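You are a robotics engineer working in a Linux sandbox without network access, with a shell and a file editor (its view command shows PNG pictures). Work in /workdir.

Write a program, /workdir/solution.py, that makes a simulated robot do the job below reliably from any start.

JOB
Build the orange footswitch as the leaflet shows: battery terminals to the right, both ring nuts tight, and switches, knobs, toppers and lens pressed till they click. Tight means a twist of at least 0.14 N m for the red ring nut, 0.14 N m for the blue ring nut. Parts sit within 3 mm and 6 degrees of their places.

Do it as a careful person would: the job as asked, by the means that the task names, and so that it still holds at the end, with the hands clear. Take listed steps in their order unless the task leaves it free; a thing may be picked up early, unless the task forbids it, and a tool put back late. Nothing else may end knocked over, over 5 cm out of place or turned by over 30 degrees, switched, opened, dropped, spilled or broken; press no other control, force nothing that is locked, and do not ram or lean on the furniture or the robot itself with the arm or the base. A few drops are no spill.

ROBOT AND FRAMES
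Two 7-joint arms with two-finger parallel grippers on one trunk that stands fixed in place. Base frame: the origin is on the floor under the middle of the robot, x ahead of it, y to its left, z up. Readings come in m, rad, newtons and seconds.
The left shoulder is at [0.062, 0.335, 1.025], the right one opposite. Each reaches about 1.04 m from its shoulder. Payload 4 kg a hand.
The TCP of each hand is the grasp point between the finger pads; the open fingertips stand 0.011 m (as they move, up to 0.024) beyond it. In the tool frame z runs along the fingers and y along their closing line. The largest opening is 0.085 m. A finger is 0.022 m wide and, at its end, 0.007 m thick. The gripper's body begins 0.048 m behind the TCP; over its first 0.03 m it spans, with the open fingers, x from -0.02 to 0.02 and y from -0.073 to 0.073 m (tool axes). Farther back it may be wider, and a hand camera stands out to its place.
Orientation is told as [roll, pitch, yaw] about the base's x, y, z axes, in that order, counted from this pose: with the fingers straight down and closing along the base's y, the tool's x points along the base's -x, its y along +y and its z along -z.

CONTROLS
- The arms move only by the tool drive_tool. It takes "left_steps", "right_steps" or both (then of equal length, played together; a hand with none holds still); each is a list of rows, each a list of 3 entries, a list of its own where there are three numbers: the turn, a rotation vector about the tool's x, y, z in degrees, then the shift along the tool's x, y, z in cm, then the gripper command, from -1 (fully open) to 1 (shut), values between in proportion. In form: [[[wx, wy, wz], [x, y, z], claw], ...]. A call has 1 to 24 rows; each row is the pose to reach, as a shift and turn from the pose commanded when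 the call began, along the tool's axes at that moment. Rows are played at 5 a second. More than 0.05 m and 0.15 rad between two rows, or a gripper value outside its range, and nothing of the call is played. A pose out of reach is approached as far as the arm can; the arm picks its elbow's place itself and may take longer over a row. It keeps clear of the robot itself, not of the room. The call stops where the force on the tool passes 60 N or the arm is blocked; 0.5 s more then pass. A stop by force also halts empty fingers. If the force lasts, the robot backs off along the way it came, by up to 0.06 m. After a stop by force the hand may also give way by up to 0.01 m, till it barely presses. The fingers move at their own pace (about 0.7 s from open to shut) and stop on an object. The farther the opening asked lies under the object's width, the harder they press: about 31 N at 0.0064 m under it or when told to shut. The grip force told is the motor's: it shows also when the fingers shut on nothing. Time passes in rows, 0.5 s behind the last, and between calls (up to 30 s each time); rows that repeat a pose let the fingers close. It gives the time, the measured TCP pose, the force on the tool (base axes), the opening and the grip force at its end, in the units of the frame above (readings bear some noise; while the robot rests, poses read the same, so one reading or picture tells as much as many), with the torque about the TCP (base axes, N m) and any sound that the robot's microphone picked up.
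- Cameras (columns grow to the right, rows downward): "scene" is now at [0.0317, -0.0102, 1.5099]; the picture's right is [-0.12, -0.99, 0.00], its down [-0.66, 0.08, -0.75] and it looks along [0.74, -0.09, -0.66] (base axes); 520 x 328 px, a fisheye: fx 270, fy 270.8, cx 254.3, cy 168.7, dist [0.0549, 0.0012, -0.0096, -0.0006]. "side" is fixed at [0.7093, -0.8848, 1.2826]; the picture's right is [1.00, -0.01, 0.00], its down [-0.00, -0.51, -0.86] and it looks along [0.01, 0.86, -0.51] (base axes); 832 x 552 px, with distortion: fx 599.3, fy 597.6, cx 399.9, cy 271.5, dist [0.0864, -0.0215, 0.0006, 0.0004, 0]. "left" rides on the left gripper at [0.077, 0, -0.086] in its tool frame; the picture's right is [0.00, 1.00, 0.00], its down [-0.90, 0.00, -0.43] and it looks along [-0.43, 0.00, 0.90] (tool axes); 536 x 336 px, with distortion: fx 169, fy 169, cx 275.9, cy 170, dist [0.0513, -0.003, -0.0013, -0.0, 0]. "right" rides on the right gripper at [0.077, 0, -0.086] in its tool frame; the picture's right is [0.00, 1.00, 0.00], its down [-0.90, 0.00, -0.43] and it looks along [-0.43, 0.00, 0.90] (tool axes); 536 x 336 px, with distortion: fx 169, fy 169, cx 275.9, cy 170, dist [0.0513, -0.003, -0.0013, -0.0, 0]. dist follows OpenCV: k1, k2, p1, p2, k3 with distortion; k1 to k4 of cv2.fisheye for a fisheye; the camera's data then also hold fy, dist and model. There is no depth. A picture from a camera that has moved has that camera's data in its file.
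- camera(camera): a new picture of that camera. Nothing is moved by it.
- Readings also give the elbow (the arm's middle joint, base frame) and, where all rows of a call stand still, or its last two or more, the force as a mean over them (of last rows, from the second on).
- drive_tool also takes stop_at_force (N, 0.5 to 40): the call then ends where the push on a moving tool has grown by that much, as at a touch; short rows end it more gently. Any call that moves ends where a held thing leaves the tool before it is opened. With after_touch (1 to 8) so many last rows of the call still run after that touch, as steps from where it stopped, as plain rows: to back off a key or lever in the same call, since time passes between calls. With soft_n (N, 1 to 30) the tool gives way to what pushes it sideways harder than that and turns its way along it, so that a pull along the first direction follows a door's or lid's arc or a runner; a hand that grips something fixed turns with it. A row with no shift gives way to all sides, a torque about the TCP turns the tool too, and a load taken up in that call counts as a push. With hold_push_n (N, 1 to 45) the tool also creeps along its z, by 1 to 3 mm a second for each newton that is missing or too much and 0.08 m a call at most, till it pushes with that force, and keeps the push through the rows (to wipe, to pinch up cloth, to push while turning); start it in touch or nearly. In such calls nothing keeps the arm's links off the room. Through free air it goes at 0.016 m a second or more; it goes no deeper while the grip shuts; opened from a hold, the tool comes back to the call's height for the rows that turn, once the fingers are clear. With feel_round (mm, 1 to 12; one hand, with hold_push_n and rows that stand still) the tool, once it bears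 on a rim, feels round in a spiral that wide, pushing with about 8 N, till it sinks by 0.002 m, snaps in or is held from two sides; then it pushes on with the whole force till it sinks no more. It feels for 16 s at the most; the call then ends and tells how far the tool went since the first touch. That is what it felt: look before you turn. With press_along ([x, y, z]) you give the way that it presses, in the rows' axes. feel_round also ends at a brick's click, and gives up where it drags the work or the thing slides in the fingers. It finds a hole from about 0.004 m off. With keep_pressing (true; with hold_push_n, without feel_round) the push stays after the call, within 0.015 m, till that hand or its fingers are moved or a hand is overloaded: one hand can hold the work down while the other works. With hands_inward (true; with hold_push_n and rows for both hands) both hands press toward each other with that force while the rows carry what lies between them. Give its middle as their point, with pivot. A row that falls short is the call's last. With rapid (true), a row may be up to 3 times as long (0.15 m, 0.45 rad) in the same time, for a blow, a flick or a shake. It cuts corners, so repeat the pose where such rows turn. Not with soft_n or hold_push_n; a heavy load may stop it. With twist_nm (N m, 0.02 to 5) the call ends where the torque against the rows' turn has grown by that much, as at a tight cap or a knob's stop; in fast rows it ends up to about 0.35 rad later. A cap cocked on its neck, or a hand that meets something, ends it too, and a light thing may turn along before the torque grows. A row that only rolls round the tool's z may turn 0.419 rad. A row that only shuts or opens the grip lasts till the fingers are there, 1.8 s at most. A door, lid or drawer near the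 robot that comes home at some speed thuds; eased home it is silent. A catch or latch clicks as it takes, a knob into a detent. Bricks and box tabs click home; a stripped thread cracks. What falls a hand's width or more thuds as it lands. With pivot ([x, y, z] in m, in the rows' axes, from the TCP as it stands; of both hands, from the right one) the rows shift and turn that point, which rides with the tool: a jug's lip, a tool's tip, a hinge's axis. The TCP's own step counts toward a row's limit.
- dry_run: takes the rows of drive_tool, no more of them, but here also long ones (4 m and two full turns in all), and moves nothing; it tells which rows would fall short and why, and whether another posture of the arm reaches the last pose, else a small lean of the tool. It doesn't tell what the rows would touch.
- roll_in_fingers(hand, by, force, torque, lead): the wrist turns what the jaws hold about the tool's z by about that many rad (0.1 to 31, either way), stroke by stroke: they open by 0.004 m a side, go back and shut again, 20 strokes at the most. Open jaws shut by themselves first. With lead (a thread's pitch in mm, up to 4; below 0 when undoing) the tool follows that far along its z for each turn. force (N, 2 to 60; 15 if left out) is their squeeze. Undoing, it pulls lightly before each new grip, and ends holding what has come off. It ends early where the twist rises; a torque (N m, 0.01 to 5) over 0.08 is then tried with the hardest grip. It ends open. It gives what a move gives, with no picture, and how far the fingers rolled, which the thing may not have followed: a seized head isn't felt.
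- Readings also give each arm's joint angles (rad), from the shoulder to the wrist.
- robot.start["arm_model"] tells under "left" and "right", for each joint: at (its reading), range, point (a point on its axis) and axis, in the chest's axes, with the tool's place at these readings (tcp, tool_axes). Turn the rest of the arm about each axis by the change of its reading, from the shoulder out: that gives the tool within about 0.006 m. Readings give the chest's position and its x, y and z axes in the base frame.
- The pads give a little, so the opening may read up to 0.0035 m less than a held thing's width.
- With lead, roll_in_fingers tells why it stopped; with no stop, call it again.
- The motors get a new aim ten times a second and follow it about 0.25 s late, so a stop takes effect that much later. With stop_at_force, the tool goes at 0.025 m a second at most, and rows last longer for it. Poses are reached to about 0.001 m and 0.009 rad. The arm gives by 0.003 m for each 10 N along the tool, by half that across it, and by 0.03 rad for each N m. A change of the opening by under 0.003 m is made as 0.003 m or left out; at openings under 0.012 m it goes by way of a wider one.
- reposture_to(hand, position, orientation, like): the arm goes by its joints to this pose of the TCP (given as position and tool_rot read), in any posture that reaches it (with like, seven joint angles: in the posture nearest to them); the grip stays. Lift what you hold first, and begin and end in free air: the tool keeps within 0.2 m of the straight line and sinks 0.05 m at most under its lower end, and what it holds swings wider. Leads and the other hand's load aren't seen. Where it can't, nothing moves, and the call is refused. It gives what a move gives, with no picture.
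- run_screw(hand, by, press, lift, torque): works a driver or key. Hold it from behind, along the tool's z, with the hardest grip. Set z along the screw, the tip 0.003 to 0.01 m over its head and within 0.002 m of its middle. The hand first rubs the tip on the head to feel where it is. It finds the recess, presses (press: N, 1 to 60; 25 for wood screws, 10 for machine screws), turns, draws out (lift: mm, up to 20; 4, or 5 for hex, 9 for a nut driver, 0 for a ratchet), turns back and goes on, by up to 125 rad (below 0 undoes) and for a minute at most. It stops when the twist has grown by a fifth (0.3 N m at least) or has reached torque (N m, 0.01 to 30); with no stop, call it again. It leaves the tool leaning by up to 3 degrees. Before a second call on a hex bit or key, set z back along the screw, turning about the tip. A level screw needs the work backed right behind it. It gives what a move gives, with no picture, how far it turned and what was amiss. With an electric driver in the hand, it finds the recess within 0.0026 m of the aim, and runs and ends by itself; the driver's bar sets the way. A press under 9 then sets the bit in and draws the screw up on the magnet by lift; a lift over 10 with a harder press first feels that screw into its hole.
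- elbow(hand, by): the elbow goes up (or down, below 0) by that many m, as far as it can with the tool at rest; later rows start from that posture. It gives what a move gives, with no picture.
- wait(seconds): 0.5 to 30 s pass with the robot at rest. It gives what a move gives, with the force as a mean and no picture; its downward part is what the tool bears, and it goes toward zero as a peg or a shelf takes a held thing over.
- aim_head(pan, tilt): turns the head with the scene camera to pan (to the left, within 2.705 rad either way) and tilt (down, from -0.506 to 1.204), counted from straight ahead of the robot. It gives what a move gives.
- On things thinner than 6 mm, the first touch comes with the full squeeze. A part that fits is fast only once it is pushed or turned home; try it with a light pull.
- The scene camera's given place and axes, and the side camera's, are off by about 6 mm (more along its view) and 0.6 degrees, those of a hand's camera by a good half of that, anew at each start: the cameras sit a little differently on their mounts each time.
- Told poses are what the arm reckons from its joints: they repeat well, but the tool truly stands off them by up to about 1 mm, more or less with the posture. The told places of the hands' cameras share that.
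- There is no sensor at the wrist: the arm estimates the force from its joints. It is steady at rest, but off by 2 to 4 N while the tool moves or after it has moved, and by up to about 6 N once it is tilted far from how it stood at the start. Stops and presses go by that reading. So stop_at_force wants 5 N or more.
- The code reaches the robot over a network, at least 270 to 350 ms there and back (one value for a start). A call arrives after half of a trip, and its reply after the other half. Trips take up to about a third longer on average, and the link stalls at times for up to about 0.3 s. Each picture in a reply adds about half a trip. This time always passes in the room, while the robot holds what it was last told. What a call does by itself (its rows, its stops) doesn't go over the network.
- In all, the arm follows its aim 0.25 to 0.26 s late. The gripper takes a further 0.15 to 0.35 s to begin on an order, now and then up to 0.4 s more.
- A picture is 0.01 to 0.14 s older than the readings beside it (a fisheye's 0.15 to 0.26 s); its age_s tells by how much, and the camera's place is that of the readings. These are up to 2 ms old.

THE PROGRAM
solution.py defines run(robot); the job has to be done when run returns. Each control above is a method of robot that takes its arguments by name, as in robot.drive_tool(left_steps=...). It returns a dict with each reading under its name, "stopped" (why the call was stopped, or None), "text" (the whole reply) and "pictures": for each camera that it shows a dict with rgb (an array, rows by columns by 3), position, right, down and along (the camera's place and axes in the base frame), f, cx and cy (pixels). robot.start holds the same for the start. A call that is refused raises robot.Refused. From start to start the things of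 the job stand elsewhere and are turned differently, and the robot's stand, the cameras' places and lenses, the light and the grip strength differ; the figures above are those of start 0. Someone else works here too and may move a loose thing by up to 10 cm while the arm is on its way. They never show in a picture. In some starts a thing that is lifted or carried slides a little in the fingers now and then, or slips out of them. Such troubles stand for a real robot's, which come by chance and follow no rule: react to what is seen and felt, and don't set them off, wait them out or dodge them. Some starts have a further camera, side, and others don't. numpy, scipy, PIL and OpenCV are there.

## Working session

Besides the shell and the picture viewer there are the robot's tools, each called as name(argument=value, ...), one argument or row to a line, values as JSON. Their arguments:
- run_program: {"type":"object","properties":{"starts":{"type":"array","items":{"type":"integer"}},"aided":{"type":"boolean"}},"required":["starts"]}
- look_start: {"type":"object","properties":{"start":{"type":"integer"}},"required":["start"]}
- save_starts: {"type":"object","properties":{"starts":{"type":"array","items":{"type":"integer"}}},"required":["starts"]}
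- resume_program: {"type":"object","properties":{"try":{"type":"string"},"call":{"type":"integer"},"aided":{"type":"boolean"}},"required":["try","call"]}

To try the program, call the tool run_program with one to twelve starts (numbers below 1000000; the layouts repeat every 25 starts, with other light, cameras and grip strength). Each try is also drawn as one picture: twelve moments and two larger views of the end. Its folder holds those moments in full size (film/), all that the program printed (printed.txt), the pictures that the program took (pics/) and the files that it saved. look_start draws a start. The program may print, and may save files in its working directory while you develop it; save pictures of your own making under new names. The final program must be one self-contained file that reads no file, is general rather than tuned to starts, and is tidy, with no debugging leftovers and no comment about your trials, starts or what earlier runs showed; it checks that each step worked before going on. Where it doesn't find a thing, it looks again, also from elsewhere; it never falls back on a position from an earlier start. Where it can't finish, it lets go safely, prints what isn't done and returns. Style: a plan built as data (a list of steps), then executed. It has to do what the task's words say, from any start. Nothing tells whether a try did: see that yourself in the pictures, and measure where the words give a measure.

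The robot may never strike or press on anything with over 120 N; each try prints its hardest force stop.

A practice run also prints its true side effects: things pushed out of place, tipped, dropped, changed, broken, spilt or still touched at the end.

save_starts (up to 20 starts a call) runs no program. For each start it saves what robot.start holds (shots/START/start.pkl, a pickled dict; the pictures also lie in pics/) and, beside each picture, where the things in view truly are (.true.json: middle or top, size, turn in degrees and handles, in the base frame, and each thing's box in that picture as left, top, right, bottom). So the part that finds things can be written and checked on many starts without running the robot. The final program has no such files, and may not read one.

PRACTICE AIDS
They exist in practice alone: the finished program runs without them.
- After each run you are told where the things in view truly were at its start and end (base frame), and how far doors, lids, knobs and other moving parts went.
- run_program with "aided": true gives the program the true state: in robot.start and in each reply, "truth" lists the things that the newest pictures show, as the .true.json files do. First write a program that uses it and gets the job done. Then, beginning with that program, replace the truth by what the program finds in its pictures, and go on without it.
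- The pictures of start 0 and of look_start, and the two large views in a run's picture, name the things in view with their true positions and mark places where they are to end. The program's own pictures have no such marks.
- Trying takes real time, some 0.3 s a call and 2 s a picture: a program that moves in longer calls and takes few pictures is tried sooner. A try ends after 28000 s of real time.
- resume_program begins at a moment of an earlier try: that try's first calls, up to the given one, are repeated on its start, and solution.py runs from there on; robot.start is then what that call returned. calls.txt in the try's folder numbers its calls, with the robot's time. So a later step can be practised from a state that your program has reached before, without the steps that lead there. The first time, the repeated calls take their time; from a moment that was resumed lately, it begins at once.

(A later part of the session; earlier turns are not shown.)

```bash
cd /workdir/dev; cat src/20_vision.py
```

```text
# ------------------------------------------------------------------ the gripper

_LOOK = np.arcsin(0.4303)
MOUNT = pose([0.077, 0, -0.0864], np.array([[0, 1, 0], [-np.cos(_LOOK), 0, -np.sin(_LOOK)],
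                                            [-np.sin(_LOOK), 0, np.cos(_LOOK)]]).T)
WIDEST = 0.085


def tip_depth(width):
    """How far the fingertips stand beyond the TCP at this opening."""
    return np.sqrt(0.05715 ** 2 - (width / 2 - 0.0055) ** 2) - 0.0329


def finger_bodies(width):
    """Convex bodies that enclose the two fingers and the palm, in the tool frame."""
    w, tip = width / 2 / MM, tip_depth(width) / MM
    one = [box(22, (w, w + 7.5), (tip - 38, tip)),
           box(16, (w, w + 15), (tip - 45, tip - 12)),
           np.vstack([box(36, (w + 1, w + 22), (tip - 52, tip - 37)), box(39, (6, 22), (-85, -75)),
                      box(28, (w + 20, w + 32), (tip - 62, tip - 45)), box(28, (30, 64), (-95, -65))])]
    return one + [b * [1, -1, 1] for b in one] + [box(40, 76, (-95, -48))]


def pads(width):
    """The two finger pads as a shape in the tool frame; only their inner edges and tips show clearly."""
    w, tip = width / 2 / MM + 0.1, tip_depth(width) / MM + 0.9
    a = np.radians([0, 30, 60, 90])
    corner = np.c_[5.7 + 5.3 * np.cos(a), tip - 5.3 + 5.3 * np.sin(a)]
    x, z = np.vstack([[[11, tip - 25]], corner, corner[::-1] * [-1, 1], [[-11, tip - 25]]]).T
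    kind = Kind([Piece(np.vstack([np.c_[x, np.full(10, side * y), z] for y in (w, w + 6)]) * MM, "finger")
                 for side in (1, -1)])

    def clear(P):
        x, y, z = (P / MM).T
        return (z > tip - 24) & ((abs(y) < w + 0.01) & (x < 10.9) | (z > tip - 5.4) & (x > 5.6))

    return kind, clear


# ------------------------------------------------------------------ pictures

BENCH_HEIGHT = 0.757
BOARD_COLOUR = np.array([0.90, 0.73, 0.55])
# Hue from, hue to (degrees) and least saturation, once the board has been balanced to BOARD_COLOUR.
HUES = {"red": (-25, 16, 0.36), "orange": (13, 28, 0.55), "yellow": (38, 65, 0.52),
        "green": (85, 160, 0.27), "teal": (160, 198, 0.25), "blue": (196, 325, 0.24)}
DETAILS = {"cap", "hole", "busy", "recess"}


def ramp(x, at, width):
    return np.clip((x - at) / width + 0.5, 0, 1)


def likeness(rgb, colour):
    """How well each pixel fits the named colour, from 0 to 1."""
    hsv = cv2.cvtColor(np.asarray(rgb, np.float32).reshape(1, -1, 3), cv2.COLOR_RGB2HSV)
    hue, sat, val = np.moveaxis(hsv.reshape(rgb.shape), -1, 0)
    if colour == "dark":
        return ramp(-val, -0.39, 0.16) * ramp(-sat * val, -0.17, 0.06)
    if colour in ("finger", "hole"):
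        return ramp(-val, -0.55, 0.45)
    if colour in ("white", "cap"):
        return ramp(-sat, -0.24, 0.14) * ramp(val, 0.55, 0.2)
    low, high, least = HUES[colour]
    # Shaded sides take on the board's tint: blue turns a dull purple, red turns brown.
    if colour == "blue":
        least = np.interp(hue, (235, 260), (least, 0.11))
    if colour == "red":
        high, least = np.interp(val, (0.3, 0.5), (21, high)), np.interp(wrap(hue, 360), (14, 19), (least, 0.58))
    off = np.abs(wrap(hue - (low + high) / 2, 360))
    return ramp(-off, -(high - low) / 2, 6) * ramp(sat, least, 0.14) * ramp(val, 0.07, 0.06)


def fill(image, points, value):
    """Paints the convex hull of the points."""
    hull = cv2.convexHull(np.clip(points, -4000, 4000).astype(np.float32))
    cv2.fillConvexPoly(image, np.round(hull * 8).astype(np.int32), value, shift=3)
    return image


def disc(radius):
    return cv2.getStructuringElement(cv2.MORPH_ELLIPSE, (2 * radius + 1,) * 2)


class Camera:
    """What is known of a hand camera: its true place on the tool and how it renders the board."""

    def __init__(self):
        self.mount, self.board = MOUNT, BOARD_COLOUR * 0.85


class View:
    """A picture of a hand camera, freed of lens distortion and balanced on the board's colour."""

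    def __init__(self, picture, camera, width):
        self.camera, self.width = camera, width
        self.focal = np.array([picture["f"], picture.get("fy", picture["f"])])
        self.centre = np.array([picture["cx"], picture["cy"]])
        axes = np.array([picture["right"], picture["down"], picture["along"]]).T
        self.tool = pose(picture["position"], turn(turn_of(axes))) @ inv(MOUNT)
        raw = np.asarray(picture["rgb"], np.float32) / 255
        self.size = np.array(raw.shape[1::-1])
        K = np.vstack([np.c_[np.diag(self.focal), self.centre], EZ])
        source = cv2.initUndistortRectifyMap(K, np.array(picture.get("dist", np.zeros(5)), float), None, K,
                                             tuple(self.size.tolist()), cv2.CV_32FC2)[0]
        raw = np.clip(cv2.remap(raw, source, None, cv2.INTER_CUBIC, borderMode=cv2.BORDER_REPLICATE), 0, 1)
        self.framed = ((source > 2) & (source < self.size - 3)).all(-1)
        self.free = self.framed & ~self.paint(finger_bodies(width), inv(camera.mount), 3)
        self.balance(raw)
        self.rgb = (raw * (BOARD_COLOUR / camera.board)).astype(np.float32)
        self.maps = {}

    @property
    def eye(self):
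        return self.tool @ self.camera.mount

    def balance(self, raw):
        hue, sat, val = np.moveaxis(cv2.cvtColor(raw, cv2.COLOR_RGB2HSV), -1, 0)
        rows, cols = np.mgrid[2:self.size[1]:4, 2:self.size[0]:4].reshape(2, -1)
        x = self.on_level(np.c_[cols, rows], BENCH_HEIGHT)[:, 0]
        tan = ((hue > 18) & (hue < 48) & (sat > 0.2) & (sat < 0.55) & (val > 0.25) & self.free)[rows, cols]
        colours = raw[rows, cols][tan & (x > 0.55) & (x < 0.83)]
        if len(colours) > 150:
            unclipped = colours[colours[:, 0] < 0.98]
            tints = unclipped if len(unclipped) > 60 else colours
            self.camera.board = np.median(tints / tints[:, 1:2], 0) * np.percentile(colours[:, 1], 60)

    def pixels(self, C):
        """Pixels of points given in the camera's frame."""
        return C[..., :2] / np.maximum(C[..., 2:], 0.004) * self.focal + self.centre

    def project(self, X):
        return self.pixels(apply(inv(self.eye), X))

    def on_level(self, uv, z):
        eye = self.eye
        rays = np.c_[(uv - self.centre) / self.focal, np.ones(len(uv))] @ eye[:3, :3].T
        return eye[:3, 3] + rays * ((z - eye[2, 3]) / np.minimum(rays[:, 2], -1e-3))[:, None]

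    def at(self, image, uv):
        """The image's values at these pixels; zero outside it."""
        inside = ((uv > -0.5) & (uv < self.size - 0.5)).all(-1)
        cols, rows = np.moveaxis(np.round(np.where(inside[..., None], uv, 0)).astype(int), -1, 0)
        return image[rows, cols] * inside

    def paint(self, bodies, place, grow):
        """Mask of convex bodies whose frame has this place in the camera's frame."""
        mask = np.zeros(self.size[::-1], np.uint8)
        for corners in bodies:
            fill(mask, self.pixels(apply(place, corners)), 1)
        return cv2.dilate(mask, disc(grow)) > 0

    def map(self, colour):
        """Each pixel's likeness to a colour, to fine detail ("busy"), or to a dark recess in red or blue."""
        if colour not in self.maps:
            smooth = cv2.GaussianBlur(self.rgb, (0, 0), 0.6)
            if colour == "busy":
                level = np.log(smooth.max(-1) + 0.1)
                slope = np.hypot(cv2.Sobel(level, -1, 1, 0), cv2.Sobel(level, -1, 0, 1)) / 8
                self.maps[colour] = ramp(cv2.blur(slope, (3, 3)), 0.05, 0.06)
            elif colour == "recess":
                coloured = np.maximum(self.map("red"), self.map("blue"))
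                level = smooth.max(-1) * coloured
                filled = cv2.morphologyEx(level, cv2.MORPH_CLOSE, disc(6))
                self.maps[colour] = cv2.dilate(ramp(1 - level / (filled + 0.02), 0.14, 0.16), disc(1)) * coloured
            else:
                self.maps[colour] = likeness(smooth, colour)
        return self.maps[colour]

    def sample(self, uv):
        return cv2.remap(self.rgb, uv.astype(np.float32), None, cv2.INTER_LINEAR, borderMode=cv2.BORDER_REPLICATE)


# ------------------------------------------------------------------ matching shapes to pictures

class Sight:
    """How a shape should appear in a view. `place` is its pose in the camera's frame.

    Only the pixels in `free` count, and only the points of the shape that `clear` accepts.
    """

    def __init__(self, view, kind, place, free, clear=None):
        self.view, self.kind, self.place, self.free, self.clear = view, kind, place, free, clear
        self.colours = [None] + [{"recess": kind.colour, "busy": None, "hole": None}.get(p.colour, p.colour)
                                 for p in kind.pieces]

    def pixels(self, P):
        return self.view.pixels(apply(self.place, P))

    def draw(self):
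        """The window that holds the shape, its magnification, and the number of the piece at each place."""
        view, pieces = self.view, self.kind.pieces
        outlines = [self.pixels(p.corners) for p in pieces]
        margin = 2 + 0.005 * view.focal[0] / max(self.place[2, 3], 0.05)
        corners = np.vstack(outlines)
        low = np.clip(corners.min(0) - margin, 0, view.size - 2).astype(int)
        high = np.clip(corners.max(0) + margin, low + 2, view.size).astype(int)
        zoom = int(np.clip(150 // (high - low).max(), 1, 4))
        labels = np.zeros((high - low)[::-1] * zoom, np.uint8)
        eye = inv(self.place)[2, 3]

        def distance(n):
            z = pieces[n].corners[:, 2]
            return max(z.min() - eye, eye - z.max(), 0)

        def inset(uv):
            uv = (uv - low + 0.5) * zoom - 0.5
            outward = uv - uv.mean(0)
            return uv - 0.45 * outward / (np.linalg.norm(outward, axis=1, keepdims=True) + 1e-9)

        for n in sorted(range(len(pieces)), key=distance, reverse=True):
            fill(labels, inset(outlines[n]), n + 1)
            if pieces[n].bore:
                near, far = (fill(np.zeros_like(labels), inset(self.pixels(ring)), 1) for ring in self.kind.bores[n])
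                labels[(near & far) > 0] = 0
        return np.s_[low[1]:high[1], low[0]:high[0]], zoom, labels

    def tally(self):
        """Areas in pixels: where drawing and picture share the shape's colour, where either has it,
        where details are drawn, and where they are found."""
        window, _, labels = self.draw()
        free, own = self.free[window], self.kind.colour

        def share(chosen):
            image = cv2.LUT(labels, np.r_[chosen, np.zeros(256 - len(chosen))].astype(np.float32))
            return cv2.resize(image, free.shape[::-1], interpolation=cv2.INTER_AREA)

        drawn = cv2.GaussianBlur(share([c == own for c in self.colours]), (3, 3), 0.6) * free
        seen = self.view.map(own)[window] * free
        sums = np.array([(drawn * seen).sum(), (drawn ** 2 + seen ** 2 - drawn * seen).sum(), 0, 0])
        for detail in {p.colour for p in self.kind.pieces} & DETAILS:
            drawn = share([False] + [p.colour == detail for p in self.kind.pieces]) * free
            sums[2:] += drawn.sum(), (drawn * self.view.map(detail)[window]).sum()
        return sums

    def rim(self, corners, spacing=1.5):
        """Points along the outline of a convex body, with their pixels and outward normals."""
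        uv = self.pixels(corners)
        first = cv2.convexHull(uv.astype(np.float32), returnPoints=False)[:, 0]
        second = np.roll(first, -1)
        sides = uv[second] - uv[first]
        lengths = np.linalg.norm(sides, axis=1) + 1e-9
        ends = np.cumsum(np.minimum(lengths, 600))
        along = np.arange(spacing / 2, ends[-1], max(spacing, ends[-1] / 250))
        k = np.searchsorted(ends, along)
        t = 1 - (ends[k] - along) / np.minimum(lengths, 600)[k]
        P = corners[first[k]] + t[:, None] * (corners[second[k]] - corners[first[k]])
        return P, self.pixels(P), np.c_[sides[k, 1], -sides[k, 0]] / lengths[k, None]

    def borders(self):
        """Yields the visible borders of each colour: the colour, points, pixels, and normals out of it."""
        window, zoom, labels = self.draw()
        low, colours = np.array([window[1].start, window[0].start]), np.array(self.colours, object)

        def label(uv):
            cols, rows = np.clip(np.round((uv - low + 0.5) * zoom - 0.5), 0, np.array(labels.shape[::-1]) - 1).astype(int).T
            return labels[rows, cols]

        for n, piece in enumerate(self.kind.pieces):
            for corners, sense in [(piece.corners, 1)] + [(ring, -1) for ring in self.kind.bores[n]]:
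                P, uv, normal = self.rim(corners)
                normal = normal * sense
                inner, outer = label(uv - normal), label(uv + normal)
                keep = (inner == n + 1) & (colours[inner] != colours[outer]) & (apply(self.place, P)[:, 2] > 0.02)
                keep &= self.view.at(self.free, uv + 2 * normal) & self.view.at(self.free, uv - 2 * normal)
                if self.clear:
                    keep &= self.clear(P)
                if self.colours[n + 1] is None:
                    colour, normal, keep = self.kind.colour, -normal, keep & (colours[outer] == self.kind.colour)
                else:
                    colour = self.colours[n + 1]
                if keep.any():
                    yield colour, P[keep], uv[keep], normal[keep]

    def match(self, reach):
        """Seeks each border in the picture, up to `reach` pixels off.

        Returns a row of point, pixel and normal for each find, and how many points were tried.
        """
        steps = np.arange(-reach - 2.5, reach + 2.6, 0.5)
        k = np.arange(5, len(steps) - 5)
        finds, tried = [np.zeros((0, 7))], 0
        for colour, P, uv, normal in self.borders():
            profile = self.view.sample(uv[:, None] + steps[:, None] * normal[:, None])
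            sums = np.cumsum(np.c_[np.zeros(len(P)), likeness(profile, colour)], 1)
            drop = ((sums[:, k] - sums[:, k - 4]) - (sums[:, k + 5] - sums[:, k + 1])) / 4
            best = np.argmax(drop * (1 - 0.3 * (steps[k] / reach) ** 2), 1)
            rows, near = np.arange(len(P)), k[best][:, None] + np.arange(-3, 4)
            slope = ((profile[rows[:, None], near + 1] - profile[rows[:, None], near - 1]) ** 2).sum(-1)
            weight = slope ** 2 * np.array([0.2, 0.6, 1, 1, 1, 0.6, 0.2]) + 1e-12
            edge = uv + ((weight * steps[near]).sum(1) / weight.sum(1))[:, None] * normal
            finds.append(np.c_[P, edge, normal][(drop[rows, best] > 0.4) & self.view.at(self.free, edge)])
            tried += len(P)
        return np.vstack(finds), tried


def score(sights):
    """How well the pictures show the shape: about 0.9 for a match, 0 for nothing."""
    shared, either, detailed, found = sum(sight.tally() for sight in sights) + np.zeros(4)
    return shared / (either + 10) + 0.2 * (found - 0.4 * detailed) / (detailed + 0.02 * either + 1)


def fit(sights, spread, reaches=(5, 3, 2), worth=np.inf):
    """Finds the numbers x for which the borders of sights(x) lie on the pictures' edges.

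    `spread` tells how far each number may be from zero, and all edges together count as `worth`
    measurements at most. Returns x and the share of the borders that lies on an edge.
    """
    spread = np.asarray(spread, float)
    x, share = np.zeros(len(spread)), 0.0
    for reach in reaches:
        finds, tried = zip(*[sight.match(reach) for sight in sights(x)])
        if sum(map(len, finds)) < 8:
            return x, 0.0

        def misses(x):
            return np.concatenate([((sight.pixels(f[:, :3]) - f[:, 3:5]) * f[:, 5:]).sum(1)
                                   for sight, f in zip(sights(x), finds)])

        r = misses(x)
        J = np.stack([(misses(x + 1e-5 * e) - r) / 1e-5 for e in np.eye(len(x))], 1)
        step = np.zeros(len(x))
        for _ in range(6):
            weight = min(worth / len(r), 1) / (1 + ((r + J @ step) / (0.25 * reach)) ** 2)
            step = -np.linalg.solve(J.T @ (J * weight[:, None]) + np.diag(spread ** -2),
                                    J.T @ (weight * r) + x / spread ** 2)
        x = x + step
        share = float((np.abs(r + J @ step) < 1.0).sum() / sum(tried))
    return x, share
```

```bash
cd /workdir/dev; cat src/25_scene.py
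```

```text
# ------------------------------------------------------------------ where things are

AREA = np.array([[0.42, -0.76], [1.02, 0.76]])
FOUND = 0.6


class Relief:
    """Heights over the table, in cells of a millimetre."""

    def __init__(self, cells):
        self.cells = cells

    def index(self, X):
        return (X[..., :2] - AREA[0]) / MM

    def at(self, X):
        i = np.clip(np.round(self.index(X)), 0, np.array(self.cells.shape) - 1).astype(int)
        return self.cells[i[..., 0], i[..., 1]]

    def under(self, X):
        """Heights of the cells that the hull of these points covers."""
        low = np.maximum(self.index(X).min(0).astype(int), 0)
        part = self.cells[low[0]:low[0] + 220, low[1]:low[1] + 220]
        covered = part[fill(np.zeros(part.shape, np.uint8), (self.index(X) - low)[:, ::-1], 1) > 0]
        return covered if covered.size else self.at(X)

    def plus(self, bodies):
        cells = self.cells.copy()
        for X in bodies:
            low = np.maximum(self.index(X).min(0).astype(int) - 1, 0)
            high = np.maximum(self.index(X).max(0).astype(int) + 2, 0)
            part = cells[low[0]:high[0], low[1]:high[1]]
            if part.size:
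                np.maximum(part, fill(np.zeros_like(part), (self.index(X) - low)[:, ::-1], X[:, 2].max()), out=part)
        return Relief(cells)

    def rest(self, kind, P):
        """The pose that a shape sinks into from P."""
        for _ in range(2):
            X = apply(P, kind.skin)
            arm, gap = X - P[:3, 3], self.at(X) - X[:, 2]
            near = gap > gap.max() - 0.02
            sink = linprog([1, 0, 0], -np.c_[np.ones(len(X)), arm[:, 1], -arm[:, 0]][near], -gap[near],
                           bounds=[(None, None), (-0.25, 0.25), (-0.25, 0.25)]).x
            P = nudged(P, [0, 0, sink[0], sink[1], sink[2], 0])
        return P

    def widened(self, by):
        return Relief(cv2.dilate(self.cells, disc(by)))


class Thing:
    """A part of the footswitch. `views` are the pictures that show it where it lies now."""

    def __init__(self, name, kind):
        self.name, self.kind = name, kind
        self.pose, self.views, self.mounted = None, [], False

    def bodies(self):
        return [apply(self.pose, piece.corners) for piece in self.kind.pieces]

    def forget(self):
        self.pose, self.views = None, []


def find_plate(view):
    """The plate's pose from its red and its blue socket, or None."""
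    spots = []
    for colour in BUSHINGS:
        _, _, stats, middles = cv2.connectedComponentsWithStats(((view.map(colour) > 0.5) & view.free).astype(np.uint8))
        spots.append(view.on_level(middles[1:][stats[1:, 4] > 60], BENCH_HEIGHT + 0.016))
    poses = [pose([*(red + blue)[:2] / 2, BENCH_HEIGHT], turn(heading(blue - red) * EZ))
             for red, blue in itertools.product(*spots) if abs(np.linalg.norm(blue - red) - 0.136) < 0.015]
    scores = [score([Sight(view, PLATE, inv(view.eye) @ P, view.free)]) for P in poses]
    return poses[np.argmax(scores)] if max(scores, default=0) > FOUND else None


def calibrate(views, plate):
    """Fits a camera's place on its tool, and the plate's pose, to the finger pads and the sockets."""
    fingers = [pads(view.width) for view in views]

    def unknowns(x):
        return nudged(MOUNT, x[:6]), nudged(plate, np.r_[x[6:9], 0, 0, x[9]])

    def sights(x):
        mount, P = unknowns(x)
        return ([Sight(v, kind, inv(mount), v.framed, clear) for v, (kind, clear) in zip(views, fingers)]
                + [Sight(v, PLATE, inv(v.tool @ mount) @ P, v.free) for v in views])

    x, share = fit(sights, [4 * MM] * 3 + [0.01] * 5 + [3 * MM, 0.05], (12, 8, 5, 3, 2, 2))
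    return (*unknowns(x), share)


def slide(P, sights, reaches=(6, 4, 3, 2)):
    """Fits a pose to its sights by sliding and turning it on the level."""
    def moved(x):
        return nudged(P, [x[0], x[1], 0, 0, 0, x[2]])

    return moved(fit(lambda x: sights(moved(x)), [0.01, 0.01, 0.3], reaches)[0])


class Scene:
    """The bench: the plate in its jig, the parts, and the cloth that lies about."""

    def __init__(self, plate, things):
        self.plate, self.things = plate, things
        self.level = plate[2, 3]
        table = Relief(np.full(np.round((AREA[1] - AREA[0]) / MM).astype(int), self.level - TABLE_DROP, np.float32))
        self.ground = table.plus([apply(plate, corners) for corners in [BOARD] + FIXTURES])
        self.cloth = table

    def bodies(self, things):
        return [X for thing in things if thing.pose is not None for X in thing.bodies()]

    def support(self, thing):
        """What the thing may lie on."""
        return self.ground.plus(self.bodies(t for t in self.things if t.mounted and t is not thing))

    def obstacles(self, thing=None):
        """All that is hard, except this thing."""
        return self.ground.plus(self.bodies(t for t in self.things if t is not thing))

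    def clutter(self, thing=None):
        """All that a moving arm keeps well clear of."""
        return Relief(np.maximum(self.obstacles(thing).cells, self.cloth.cells)).widened(12)

    def mosaic(self, colour, views, X):
        """The colour's mean likeness at the points X over the views."""
        total, weights = np.zeros(X.shape[:-1]), np.full(X.shape[:-1], 1e-3)
        for view in views:
            C = apply(inv(view.eye), X)
            uv = view.pixels(C)
            weight = view.at(view.free, uv) * (C[..., 2] > 0.03) * (0.2 / np.linalg.norm(C, axis=-1)) ** 2
            total += weight * view.at(view.map(colour), uv)
            weights += weight
        return total / weights

    def grid(self, step):
        x, y = (np.arange(low, high, step) for low, high in AREA.T)
        return np.stack(np.broadcast_arrays(x[:, None], y, 0.0), -1)

    def find_cloth(self, views):
        """Cloth reaches as high as every view shows its colour."""
        X = self.grid(4 * MM)
        heights = np.full(X.shape[:2], self.level - TABLE_DROP, np.float32)
        solid = np.ones(heights.shape, bool)
        for z in self.level + np.arange(-0.008, 0.07, 0.012):
            solid &= self.mosaic("teal", views, X + z * EZ) > 0.6
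            heights[solid] = z + 0.008
        heights = cv2.morphologyEx(cv2.medianBlur(heights, 3), cv2.MORPH_CLOSE, np.ones((5, 5)))
        self.cloth = Relief(cv2.resize(heights, self.ground.cells.shape[::-1], interpolation=cv2.INTER_NEAREST))

    def patches(self, kinds, views, support):
        """The middles of the patches on the bench that have the colour of these kinds and are not yet known."""
        step, X = 2 * MM, self.grid(2 * MM)
        X[..., 2] = support.at(X) + max(np.mean([k.middle + STAND_HEIGHT * bool(k.stand) for k in kinds]), 5 * MM)
        mask = self.mosaic(kinds[0].colour, views, X) > 0.28
        mask &= (X[..., 0] > 0.485) & (X[..., 0] < 0.97) & (self.cloth.at(X) < self.level)
        known = self.bodies(t for t in self.things if not t.mounted or t.kind.colour == kinds[0].colour)
        known += [apply(self.plate, p.corners) for p in PLATE.pieces if p.colour == kinds[0].colour]
        mask &= Relief(np.zeros_like(support.cells)).plus(known).widened(3).at(X) == 0
        gap = np.ones((7, 7) if kinds[0].radius > 0.025 and kinds[0].spins == 1 else (3, 3))
        mask = cv2.morphologyEx(mask.astype(np.uint8), cv2.MORPH_CLOSE, gap)
        count, labels = cv2.connectedComponents(mask)
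        sizes = [np.ptp(k.pieces[0].corners, axis=0) for k in kinds]
        least, most = 0.15 * min(s[0] * s[1] for s in sizes), 3 * max(s.max() for s in sizes)
        middles = []
        for n in np.flatnonzero(np.bincount(labels.ravel(), minlength=count) * step ** 2 > least)[1:]:
            middle, sides, _ = cv2.minAreaRect((X[labels == n][:, :2] / MM).astype(np.float32))
            if min(sides) > 4 and max(sides) * MM < most:
                middles.append(np.r_[middle, 0] * MM)
        return middles

    def unhidden(self, view, thing, at):
        """The pixels of the view that can tell of a thing at this point."""
        eye, masked = view.eye, []
        for other in self.things:
            if other is thing or other.pose is None or np.linalg.norm(other.pose[:3, 3] - at) > 0.1 + other.kind.radius:
                continue
            for X in other.bodies():
                in_front = np.linalg.norm(X - eye[:3, 3], axis=1).min() < np.linalg.norm(at - eye[:3, 3])
                if other.kind.colour == thing.kind.colour or in_front and X[:, 2].max() > at[2]:
                    masked.append(X)
        masked += [apply(self.plate, p.corners) for p in PLATE.pieces if p.colour == thing.kind.colour]
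        here, there = apply(inv(self.plate), [at, at + 0.03 * unit(eye[:3, 3] - at)])
        if here[2] < 0 and (np.clip(there, BOARD[0], BOARD[7]) == there)[:2].all():
            masked.append(apply(self.plate, np.clip(here + box(60, 60, 60), BOARD[0], BOARD[7])))
        return view.free & ~view.paint(masked, inv(eye), 1)

    def witness(self, thing, at, views, most=5):
        """A function that gives the sights of the thing in a pose, in the views that show this point best."""
        def distance(view):
            return np.linalg.norm(view.eye[:3, 3] - at)

        around = at + min(thing.kind.radius, 0.02) * np.array([[0, 0, 0], EX, -EX, EY, -EY])
        seeing = [v for v in views if v.at(v.free, v.project(around)).sum() >= 3 and distance(v) < 0.45]
        chosen = [(v, inv(v.eye), self.unhidden(v, thing, at)) for v in sorted(seeing, key=distance)[:most]]
        return lambda P: [Sight(view, thing.kind, back @ P, free) for view, back, free in chosen]

    def settle(self, kind, P, sights, support):
        """Fits a guessed pose, both as resting and freely; returns the better one with its score."""
        reach = int(np.clip(kind.radius / 0.007, 5, 12))
        resting = slide(P, sights, (reach, 4, 3, 2))
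        around = apply(resting, kind.corners)[:, None] + barrel((2 + 0.25 * kind.radius / MM, 0), sides=4)
        even = np.ptp(support.under(around.reshape(-1, 3))) < MM or bool(kind.stand)
        if not even:
            resting = slide(support.rest(kind, resting), sights, (reach, 4, 2))
        x, _ = fit(lambda x: sights(nudged(resting, x)), [0.006] * 3 + [0.2] * 3, (reach, 4, 3, 2))
        free = nudged(resting, x)
        return max([(score(sights(resting)), resting), (score(sights(free)) - (0.1 if even else 0.02), free)],
                   key=lambda option: option[0])

    def best_pose(self, thing, middle, views, support, again=True):
        """Tries the ways in which the thing can lie about a point; returns the best score and pose."""
        kind, middle = thing.kind, middle * [1, 1, 0]
        near = support.under(middle + barrel((2 * min(kind.radius, 0.03) / MM, 0), sides=8))
        levels = [z for z in np.unique(near) if np.mean(near == z) > 0.1]
        levels += [self.level + STAND_HEIGHT] * bool(kind.stand)
        sights = self.witness(thing, middle + (max(levels, default=self.level) + kind.middle) * EZ, views)
        guesses = []
        for level, up in itertools.product(levels, kind.rests):
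            R = turn(swing(up, EZ))
            for yaw in np.arange(0, 360 / (kind.spins if abs(up[2]) > 0.99 else 1), 15) * DEG:
                P = pose(middle + (level - kind.lowest(R)) * EZ, turn(yaw * EZ) @ R)
                guesses.append((score(sights(P)[:3]) - kind.steady * (up[2] < 0.8), P))
        tried, results = [], [(0.0, None)]
        for first, P in sorted(guesses, key=lambda guess: -guess[0]):
            if first < 0.25 or len(tried) == 5:
                break
            if all(kind.apart(P, Q) > 0.7 or abs(Q[2, 3] - P[2, 3]) > 9 * MM for Q in tried):
                tried.append(P)
                value, P = self.settle(kind, P, sights, support)
                results.append((value - kind.steady * (P[2, 2] < 0.8), P))
        best = max(results, key=lambda result: result[0])
        if again and best[0] > 0.4 and np.linalg.norm(best[1][:2, 3] - middle[:2]) > 3 * MM:
            best = max(best, self.best_pose(thing, best[1][:3, 3], views, support, False), key=lambda result: result[0])
        return best

    def search(self, views):
        """Looks in the views for all things whose place isn't known: in all together, then in each by itself."""
        support = self.support(None)
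        for colour in ("orange", "green", "red", "blue", "yellow", "dark", "white"):
            tried = []
            for group in [views] + [[view] for view in views[::-1]] * (len(views) > 1):
                lost = [t for t in self.things if t.pose is None and t.kind.colour == colour]
                if lost:
                    middles = [m for m in self.patches([t.kind for t in lost], group, support)
                               if all(np.linalg.norm(m - old) > 8 * MM for old in tried)]
                    tried += middles
                    self.assign(lost, middles, views, support)

    def assign(self, lost, middles, views, support):
        """Lets things of one colour compete for its patches."""
        results = {kind: [self.best_pose(t, m, views, support) for m in middles]
                   for kind, t in {t.kind: t for t in lost}.items()}
        scores = np.array([[value for value, _ in results[t.kind]] for t in lost]).reshape(len(lost), -1)
        if DEBUG > 1 and middles: print(np.round(np.array(middles)[:, :2], 3).tolist(), [t.name for t in lost], scores.round(2).tolist())
        for row, col in zip(*linear_sum_assignment(np.maximum(scores, FOUND), maximize=True)):
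            thing, P = lost[row], results[lost[row].kind][col][1]
            if scores[row, col] > FOUND and not any(
                    t.pose is not None and np.linalg.norm(t.pose[:3, 3] - P[:3, 3]) < 0.012 for t in lost):
                thing.pose, thing.views = P, list(views)
                self.note_stand(thing)

    def note_stand(self, thing):
        foot = thing.pose[2, 3] - thing.kind.middle
        if abs(foot - self.ground.at(thing.pose[:3, 3]) - STAND_HEIGHT) < 3 * MM:
            place = pose(thing.pose[:3, 3], self.plate[:3, :3])
            self.ground = self.ground.plus([apply(place, corners) for corners in thing.kind.stand])
DEBUG = False
```

```bash
cd /workdir/dev; cat src/30_arm.py src/40_planner.py src/50_plan.py
```

```text
# ------------------------------------------------------------------ the arms

FINGERS_DOWN = np.diag([-1.0, 1.0, -1.0])
UPPER_ARM, FOREARM, WRIST_TO_TCP = 0.4208, 0.3144, 0.3095
WORK_REACH, TRAVEL_REACH = 0.728, 0.733
# The room to the left of the plate: how far off the wall is, and the nearest corner of the shelf on it.
WALL, SHELF = 0.74, np.array([0.22, 0.51, 1.33])


def tool_axes(yaw):
    """Axes of a tool with its fingers down; at a yaw of zero its camera is on the robot's side."""
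    return turn(yaw * EZ) @ FINGERS_DOWN


class Setback(Exception):
    """Something didn't go as planned; the step may be tried again."""


class Arm:
    """One arm. Its poses are those that its camera's data imply, which the readings miss by `bias`.

    `plate` is where this arm sees the plate; `load` is the thing in its fingers, at `held` in the tool frame.
    """

    def __init__(self, robot, readings, hand):
        self.robot, self.readings, self.hand = robot, readings, hand
        self.camera, self.plate = Camera(), pose([0.7, -0.1, BENCH_HEIGHT])
        self.load, self.held, self.parked = None, None, False
        self.side = 1 if hand == "left" else -1
        self.shoulder = np.array(readings["chest position"]) + [0.060, 0.330 * self.side, 0]
        self.bias = np.zeros(3)
        self.aim = self.tool
        self.opening = self.width
        self.clicks = 0

    def read(self, name):
        return self.readings[f"{self.hand}_{name}"]

    @property
    def tool(self):
        R = Rotation.from_euler("xyz", self.read("tool_rot")).as_matrix() @ FINGERS_DOWN
        return pose(self.read("position") + self.bias, R)

    @property
    def width(self):
        return float(self.read("width"))

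    @property
    def roll(self):
        """The last joint's angle, growing with the tool's yaw."""
        return -self.side * self.read("joint angles")[6]

    def posture(self, T):
        """For tool poses T and a raised elbow: the elbow, the wrist, and the last joint's angle."""
        wrist = T[..., :3, 3] - WRIST_TO_TCP * T[..., :3, 2]
        far = np.linalg.norm(wrist - self.shoulder, axis=-1, keepdims=True)
        out = (wrist - self.shoulder) / far
        cos = np.clip((UPPER_ARM ** 2 + far ** 2 - FOREARM ** 2) / (2 * UPPER_ARM * far), -1, 1)
        elbow = self.shoulder + UPPER_ARM * (cos * out + np.sqrt(1 - cos ** 2) * unit(EZ - out * out[..., 2:]))
        forearm = wrist - elbow
        return elbow, wrist, np.arctan2((forearm * T[..., :3, 1]).sum(-1), (forearm * T[..., :3, 0]).sum(-1))

    def reaches(self, T, reach=WORK_REACH):
        """Whether the arm can work at these poses, clear of its limits, the room and the other arm."""
        elbow, wrist, roll = self.posture(T)
        far, forearm, z = np.linalg.norm(wrist - self.shoulder, axis=-1), unit(wrist - elbow), T[..., :3, 2]
        straight = (forearm * z).sum(-1)
        folded = (unit(np.cross(np.cross(elbow - self.shoulder, forearm), forearm)) * z).sum(-1)
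        to_shelf = np.linalg.norm(np.maximum((elbow - SHELF - self.plate[1, 3] * EY) * [1, -1, -1], 0), axis=-1)
        aside = wrist[..., 1] - self.plate[1, 3]
        return ((far < reach) & (far > 0.42) & (straight < 0.92) & (straight > -0.3) & (folded > -0.1)
                & (abs(roll) < 2.65) & (to_shelf > 0.13) & (aside < WALL - 0.13) & (self.side * aside > -0.2))

    def within_reach(self, T, reach=TRAVEL_REACH):
        """T, drawn toward the shoulder as far as needed."""
        span = T[:3, 3] - WRIST_TO_TCP * T[:3, 2] - self.shoulder
        level = np.hypot(*span[:2])
        excess = level - np.sqrt(max(reach ** 2 - span[2] ** 2, 0.04))
        return shifted(T, -max(excess, 0) / level * span * [1, 1, 0])

    def between(self, start, goal, step=0.045):
        """Poses from start to goal, rolling the way round that the last joint allows."""
        lean, shift = swing(start[:3, 2], goal[:3, 2]), goal[:3, 3] - start[:3, 3]
        rest = heading((turn(lean) @ start[:3, :3]).T @ goal[:3, 0])
        options = []
        for roll in (rest, rest - 2 * np.pi * np.sign(rest)):
            count = int(np.ceil(max(np.linalg.norm(shift) / step, np.hypot(np.linalg.norm(lean), roll) / 0.14, 1)))
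            path = [pose(start[:3, 3] + f * shift, turn(f * lean) @ start[:3, :3] @ turn(f * roll * EZ))
                    for f in np.arange(count + 1) / count]
            joint = np.unwrap(self.posture(np.array(path))[2])
            options.append((abs(joint[-1] + 2 * np.pi * np.round((self.roll - joint[0]) / (2 * np.pi))), path[1:]))
            if options[-1][0] < 3.0:
                break
        return min(options, key=lambda option: option[0])[1]

    def call(self, control, **arguments):
        reply = getattr(self.robot, control)(**arguments)
        self.readings.update(reply)
        self.clicks += bool(re.search("heard:.*(click|snap)", reply["text"]))
        return reply

    def play(self, path, opening=None, **options):
        """Plays the poses as rows. Returns why the arm stopped early, or None."""
        if opening is not None:
            self.opening = opening
        claw = float(np.clip(1 - 2 * self.opening / 0.0853, -1, 1))
        for first in range(0, len(path), 22):
            rows, back = [], inv(self.aim)
            for T in path[first:first + 22]:
                step = back @ T
                rows.append([(turn_of(step[:3, :3]) / DEG).tolist(), (100 * step[:3, 3]).tolist(), claw])
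            reply = self.call("drive_tool", **{f"{self.hand}_steps": rows}, **options)
            if reply["stopped"]:
                self.aim = self.on_line(self.aim, T) if "row's line" in reply["stopped"] else self.tool
                return reply["stopped"]
            self.aim = T
        return None

    def on_line(self, start, goal):
        """The pose on the straight way from start to goal that the tool has got to."""
        way = unit(goal[:3, 3] - start[:3, 3])
        return shifted(start, way * (way @ (self.tool - start)[:3, 3]))

    def move(self, path, opening=None, settle=0):
        """Moves through free air, and learns from where the tool ends how it follows its aim."""
        before, path = self.aim, [self.within_reach(T) for T in path]
        stopped = self.play(path + [path[-1]] * settle, opening)
        if stopped:
            raise Setback(f"the {self.hand} arm was stopped: {stopped}")
        miss = np.r_[self.tool[:3, 3] - self.aim[:3, 3], turn_of(self.tool[:3, :3] @ self.aim[:3, :3].T)]
        turned = np.linalg.norm(turn_of(before[:3, :3] @ self.aim[:3, :3].T)) > 2 * DEG
        trust = [0.4 if np.linalg.norm(miss[:3]) < 1.5 * MM else 0.9] * 3
        trust += [0.9 if np.linalg.norm(miss[3:]) > 0.014 else 0.3 * turned] * 3
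        self.aim = nudged(self.aim, miss * trust)

    def go(self, goal, opening=None, settle=0, step=0.045):
        self.move(self.between(self.aim, goal, step), opening, settle)

    def grip(self, opening):
        self.play([self.aim], opening)
        return self.width

    def raise_elbow(self):
        """Brings the elbow back up where it has wandered sideways."""
        if np.linalg.norm(self.posture(self.tool)[0] - self.read("elbow")) > 0.05:
            goal = self.aim
            self.call("elbow", hand=self.hand, by=0.2)
            self.aim = self.tool
            self.go(goal)

    def look(self):
        view = View(self.robot.camera(camera=self.hand)["pictures"][self.hand], self.camera, self.width)
        miss = view.tool[:3, 3] - self.tool[:3, 3]
        self.bias = self.bias + 0.7 * miss
        self.aim = shifted(self.aim, 0.7 * miss)
        return view

    def camera_over(self, point, yaw, height):
        """The tool pose that has the camera this high over the point."""
        R = tool_axes(yaw)
        return self.within_reach(pose(point + height * EZ - R @ MOUNT[:3, 3], R), WORK_REACH)



# ------------------------------------------------------------------ how to take things

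@functools.lru_cache(None)
def gripper_points(*openings):
    """Points on the gripper, its camera and the wrist, with the fingers at these openings (mm)."""
    points = []
    for opening in openings:
        tip, link, knuckle, *others = finger_bodies(opening * MM)
        near = np.vstack([skin(tip, 3.5 * MM), skin(link, 6 * MM)])
        points.append(near[near[:, 2] > tip_depth(opening * MM) - 0.022])
    points = np.vstack(points + [skin(knuckle, 18 * MM)])
    bulk = [others[-1], box((58, 98), 30, (-116, -78)), barrel((84, -95), (96, -190), sides=8)]
    return np.vstack([points, points * [1, -1, 1]] + [skin(b, 18 * MM) for b in bulk])


def overlap(T, points, relief):
    """How far each tool pose has to rise for these points of the tool to clear the relief."""
    rises = [np.zeros(0)]
    for first in range(0, len(T), 2000):
        part = T[first:first + 2000]
        X = points @ part[:, :3, :3].transpose(0, 2, 1) + part[:, None, :3, 3]
        rises.append((relief.at(X) - X[..., 2]).max(1))
    return np.concatenate(rises)


class Handling:
    """The grips for a kind of thing: tool poses in its frame, with the widths that the fingers meet.

    `across` lists the axes to close along and the widths there. With the thing upright, the
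    fingertips stay `low` over its foot. It may be let go `slack` over its seat, and `drop` over
    the board when it is stood up.
    """

    def __init__(self, kind, across, low, tilts=(0, 7, 14, 22, 32), slack=1.5, drop=0):
        self.kind, self.slack, self.drop, grips = kind, slack * MM, drop * MM, []
        for axis, width in across:
            for y in (axis, -axis)[:1 if kind.spins > 1 else 2]:
                ups = [up for up in np.vstack([np.eye(3), -np.eye(3)]) if abs(up @ y) < 0.5 and self.lies_on(up)]
                for up, tilt in itertools.product(ups, np.union1d(tilts, np.negative(tilts)) * DEG):
                    room = self.depth(up) - (low if up[2] > 0.5 else 2.5) * MM - 0.011 * abs(np.sin(tilt))
                    z = turn(tilt * y) @ -up
                    grips.append(self.grip(y, z, z * room / np.cos(tilt), width))
                for (a, b), lean in itertools.product(itertools.combinations(ups, 2), (24, 30, 37, 53, 60, 66)):
                    if abs(a @ b) < 0.5:
                        z = -(a * np.cos(lean * DEG) + b * np.sin(lean * DEG))
                        tip = sum(-up * (self.depth(up) - 1.5 * MM + self.drop * (up[2] > 0.5)
                                         - 0.011 * abs(np.cross(y, z) @ up)) for up in (a, b))
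                        grips.append(self.grip(y, z, tip, width))
        self.tools, self.widths = (np.array(column) for column in zip(*grips))
        self.spins = np.array([spun(2 * np.pi * k / kind.spins) for k in range(kind.spins)])

    def lies_on(self, up):
        return any(abs(up[2] - rest[2]) < 0.3 and (self.kind.spins > 1 or up @ rest > 0.9) for rest in self.kind.rests)

    def depth(self, up):
        return -(self.kind.corners @ up).min()

    @staticmethod
    def grip(y, z, tip, width):
        return pose(tip - tip_depth(width * MM) * z, np.c_[np.cross(y, z), y, z]), width


Move = collections.namedtuple("Move", "arm grip width pick place final")
MOVE_COST, SPARES, SKEWS = 10, (12, 8, 5), (0, -7, 7, -14, 14, -21, 21, -27, 27)


class Planner:
    """Finds the cheapest chain of picks and placings that brings a thing to its place."""

    def __init__(self, scene, arms, thing, handling):
        self.scene, self.arms, self.thing, self.handling = scene, arms, thing, handling
        hard = scene.obstacles(thing)
        self.hard, self.near = hard, hard.widened(3)

    def costs(self, poses, rise, strain, headroom, skews=(0,)):
        """For each pose, arm and grip: the cost of having the tool there, and the tool's pose.

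        The tool may stand `rise` higher than the grip asks. `strain` is the cost of leaning it,
        and the arm must be able to go `headroom` up from there.
        """
        handling = self.handling
        leans = np.array([pose(R=turn(skew * DEG * EX)) for skew in skews])
        tips = np.array([pose(EZ * (tip_depth(w * MM) - 0.008)) for w in handling.widths])[:, None]
        variants = handling.spins[None, :, None] @ (handling.tools[:, None] @ tips @ leans @ np.linalg.inv(tips))[:, None]
        T = (poses[:, None, None, None] @ variants).reshape(len(poses), len(handling.tools), -1, 4, 4)
        tilt = np.degrees(np.arccos(np.clip(-T[..., 2, 2], -1, 1)))
        cost = strain * tilt ** 2 + 0.03 * np.tile(np.square(skews), len(handling.spins)) + 20 * T[..., 2, 1] ** 2
        sound = (tilt < 70) & (T[..., 2, 0] > -0.57) & (abs(T[..., 2, 1]) < 0.55)
        reached = np.zeros((len(self.arms),) + sound.shape, bool)
        for mask, arm in zip(reached, self.arms):
            raised = T[sound] + pose(headroom * EZ) - np.eye(4)
            mask[sound] = arm.reaches(T[sound]) & arm.reaches(raised, TRAVEL_REACH - MM)
        for width in np.unique(handling.widths):
            chosen = reached.any(0) & (handling.widths == width)[:, None]
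            snug, wide = (gripper_points(width, width + spare) for spare in (SPARES[-1], SPARES[0]))
            need = np.maximum(overlap(T[chosen], snug, self.hard) + 0.5 * MM, 0)
            close, cloth = ((overlap(T[chosen], wide, r) + 0.5 * MM - need) / MM for r in (self.near, self.scene.cloth))
            cost[chosen] += np.where(need > rise, np.inf, need / MM) + np.clip(close, 0, 6) + 0.4 * np.clip(cloth, 0, 40)
            T[chosen, 2, 3] += need
        turns = np.array([0.3 * abs(arm.posture(T)[2] - arm.roll) if len(poses) == 1 else np.zeros(cost.shape) for arm in self.arms])
        cost = np.where(reached, cost + turns, np.inf)
        best = cost.argmin(-1)
        tools = T[np.arange(len(poses))[:, None], np.arange(len(handling.tools)), best]
        return cost.min(-1).transpose(1, 0, 2), tools.transpose(1, 0, 2, 3, 4)

    def stagings(self, goal):
        """Poses in which the thing can be put down on free parts of the board."""
        kind, scene, here = self.thing.kind, self.scene, self.thing.pose[:3, 3]
        spots = apply(scene.plate, np.array([[x, y, 0] for x in range(-360, 361, 40) for y in (-118, -98, -75, 75)]) * MM)
        spots = sorted(spots, key=lambda p: np.linalg.norm(p - here) + np.linalg.norm(p - goal[:3, 3]) + abs(p[0] - 0.6))
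        ups = [up for up in kind.rests if up[2] > 0.9 or abs(up[2]) < 0.3 and self.thing.pose[2, 2] < 0.7]
        ring = barrel((30, 0), sides=8)
        poses, used = [], []
        for spot in spots:
            if len(used) == 10 or any(np.linalg.norm(spot - other) < 0.05 for other in used):
                continue
            fitting = []
            for up in ups:
                R = turn(swing(up, EZ))
                for yaw in np.arange(0, 360 / (kind.spins if up[2] > 0.9 else 1), 22.5) * DEG:
                    P = pose(spot - kind.lowest(R) * EZ, scene.plate[:3, :3] @ turn(yaw * EZ) @ R)
                    around = (apply(P, kind.corners)[:, None] + ring).reshape(-1, 3)
                    if abs(self.hard.under(around) - scene.level).max() < MM:
                        fitting.append(P)
            poses += fitting
            used += [spot] * bool(fitting)
        return np.array(poses).reshape(-1, 4, 4)

    def first_move(self, goal, entry, shunned):
        """The first move of the cheapest chain. Picks that resemble the `shunned` ones cost more."""
        thing, handling = self.thing, self.handling
        rise = max(0.3 * np.ptp(apply(thing.pose, thing.kind.pieces[0].corners)[:, 2]), 3 * MM)
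        start, picks = (a[0] for a in self.costs(thing.pose[None], rise, 0.0015, 0.05, SKEWS))
        for T in shunned:
            start = start + 15 * (np.linalg.norm(picks[..., :3, :3] - T[:3, :3], axis=(-2, -1)) < 0.5)
        end, places = (a[0] for a in self.costs(goal[None], handling.slack, 0.02, entry + 0.025))
        onward, final = end, np.ones(end.shape, bool)
        if (start + end).min() > start.min() + MOVE_COST and not thing.kind.stand:
            poses = self.stagings(goal)
            if len(poses):
                cost, tools = self.costs(poses, handling.drop + 1.5 * MM, 0.0015, 0.05)
                way = 8 * (np.linalg.norm(poses[:, :3, 3] - thing.pose[:3, 3], axis=1)
                           + np.linalg.norm(poses[:, :3, 3] - goal[:3, 3], axis=1))
                for _ in range(3):
                    via = cost + ((cost + onward).min((1, 2)) + way + MOVE_COST)[:, None, None]
                    better, best = via.min(0) < onward, via.argmin(0)
                    arms, grips = np.indices(best.shape)
                    onward, final = np.minimum(onward, via.min(0)), final & ~better
                    places = np.where(better[..., None, None], tools[best, arms, grips], places)
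        total = start + onward
        a, g = np.unravel_index(total.argmin(), total.shape)
        if not np.isfinite(total[a, g]):
            raise Setback(f"no way to move the {thing.name} was found")
        if DEBUG: print("plan cost", round(start[a, g], 1), round(onward[a, g], 1))
        return Move(self.arms[a], handling.tools[g], handling.widths[g], picks[a, g], places[a, g], final[a, g])


# ------------------------------------------------------------------ the plan

Step = collections.namedtuple("Step", "part handling place entry fitting")


def make_plan():
    """The leaflet's steps. `place` is where a part's foot ends and `entry` how much higher it first
    meets its seat, in mm in the plate's frame."""
    colours = list(BUSHINGS)
    battery = Handling(BATTERY, [(EY, 26), (EX, 49), (EZ, 17)], 4, slack=7)
    card = Handling(CARD, [(EY, 44)], -5)
    cover = Handling(COVER, [(EY, 56)], 12, (0, 7, 14, 22, 32, 42, 52))
    washer = Handling(WASHER, [(EY, 27)], -6.5, (0, 7, 14), slack=9)
    knob = Handling(KNOB, [(EY, 19)], 4)
    lens = Handling(LENS, [(EY, 12)], 2.5, drop=5)
    return (
        [Step("battery", battery, (0, 0, 3.5), 10, "lay")]
        + [Step(f"{c} switch", Handling(switch(c), [(EY, 20)], 7), (*BUSHINGS[c], 16.5), 6, "press") for c in colours]
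        + [Step("card", card, (0, 0, 24), 8, "lay"), Step("cover", cover, (0, 0, 3.5), 64, "lay")]
        + [Step("washer", washer, (*BUSHINGS[c], 43), 24, "lay") for c in colours]
        + [Step(f"{c} ring nut", Handling(nut(c), [(EY, 24)], 1.5), (*BUSHINGS[c], 45), 22, "screw") for c in colours]
        + [Step("knob", knob, (*at, 44), 13, "press") for at in SHAFTS]
        + [Step(f"{c} topper", Handling(topper(c), [(EY, 22)], 3), (*BUSHINGS[c], 58), 9, "press") for c in colours]
        + [Step("lens", lens, (*LED, 43), 9, "press")]
    )
```

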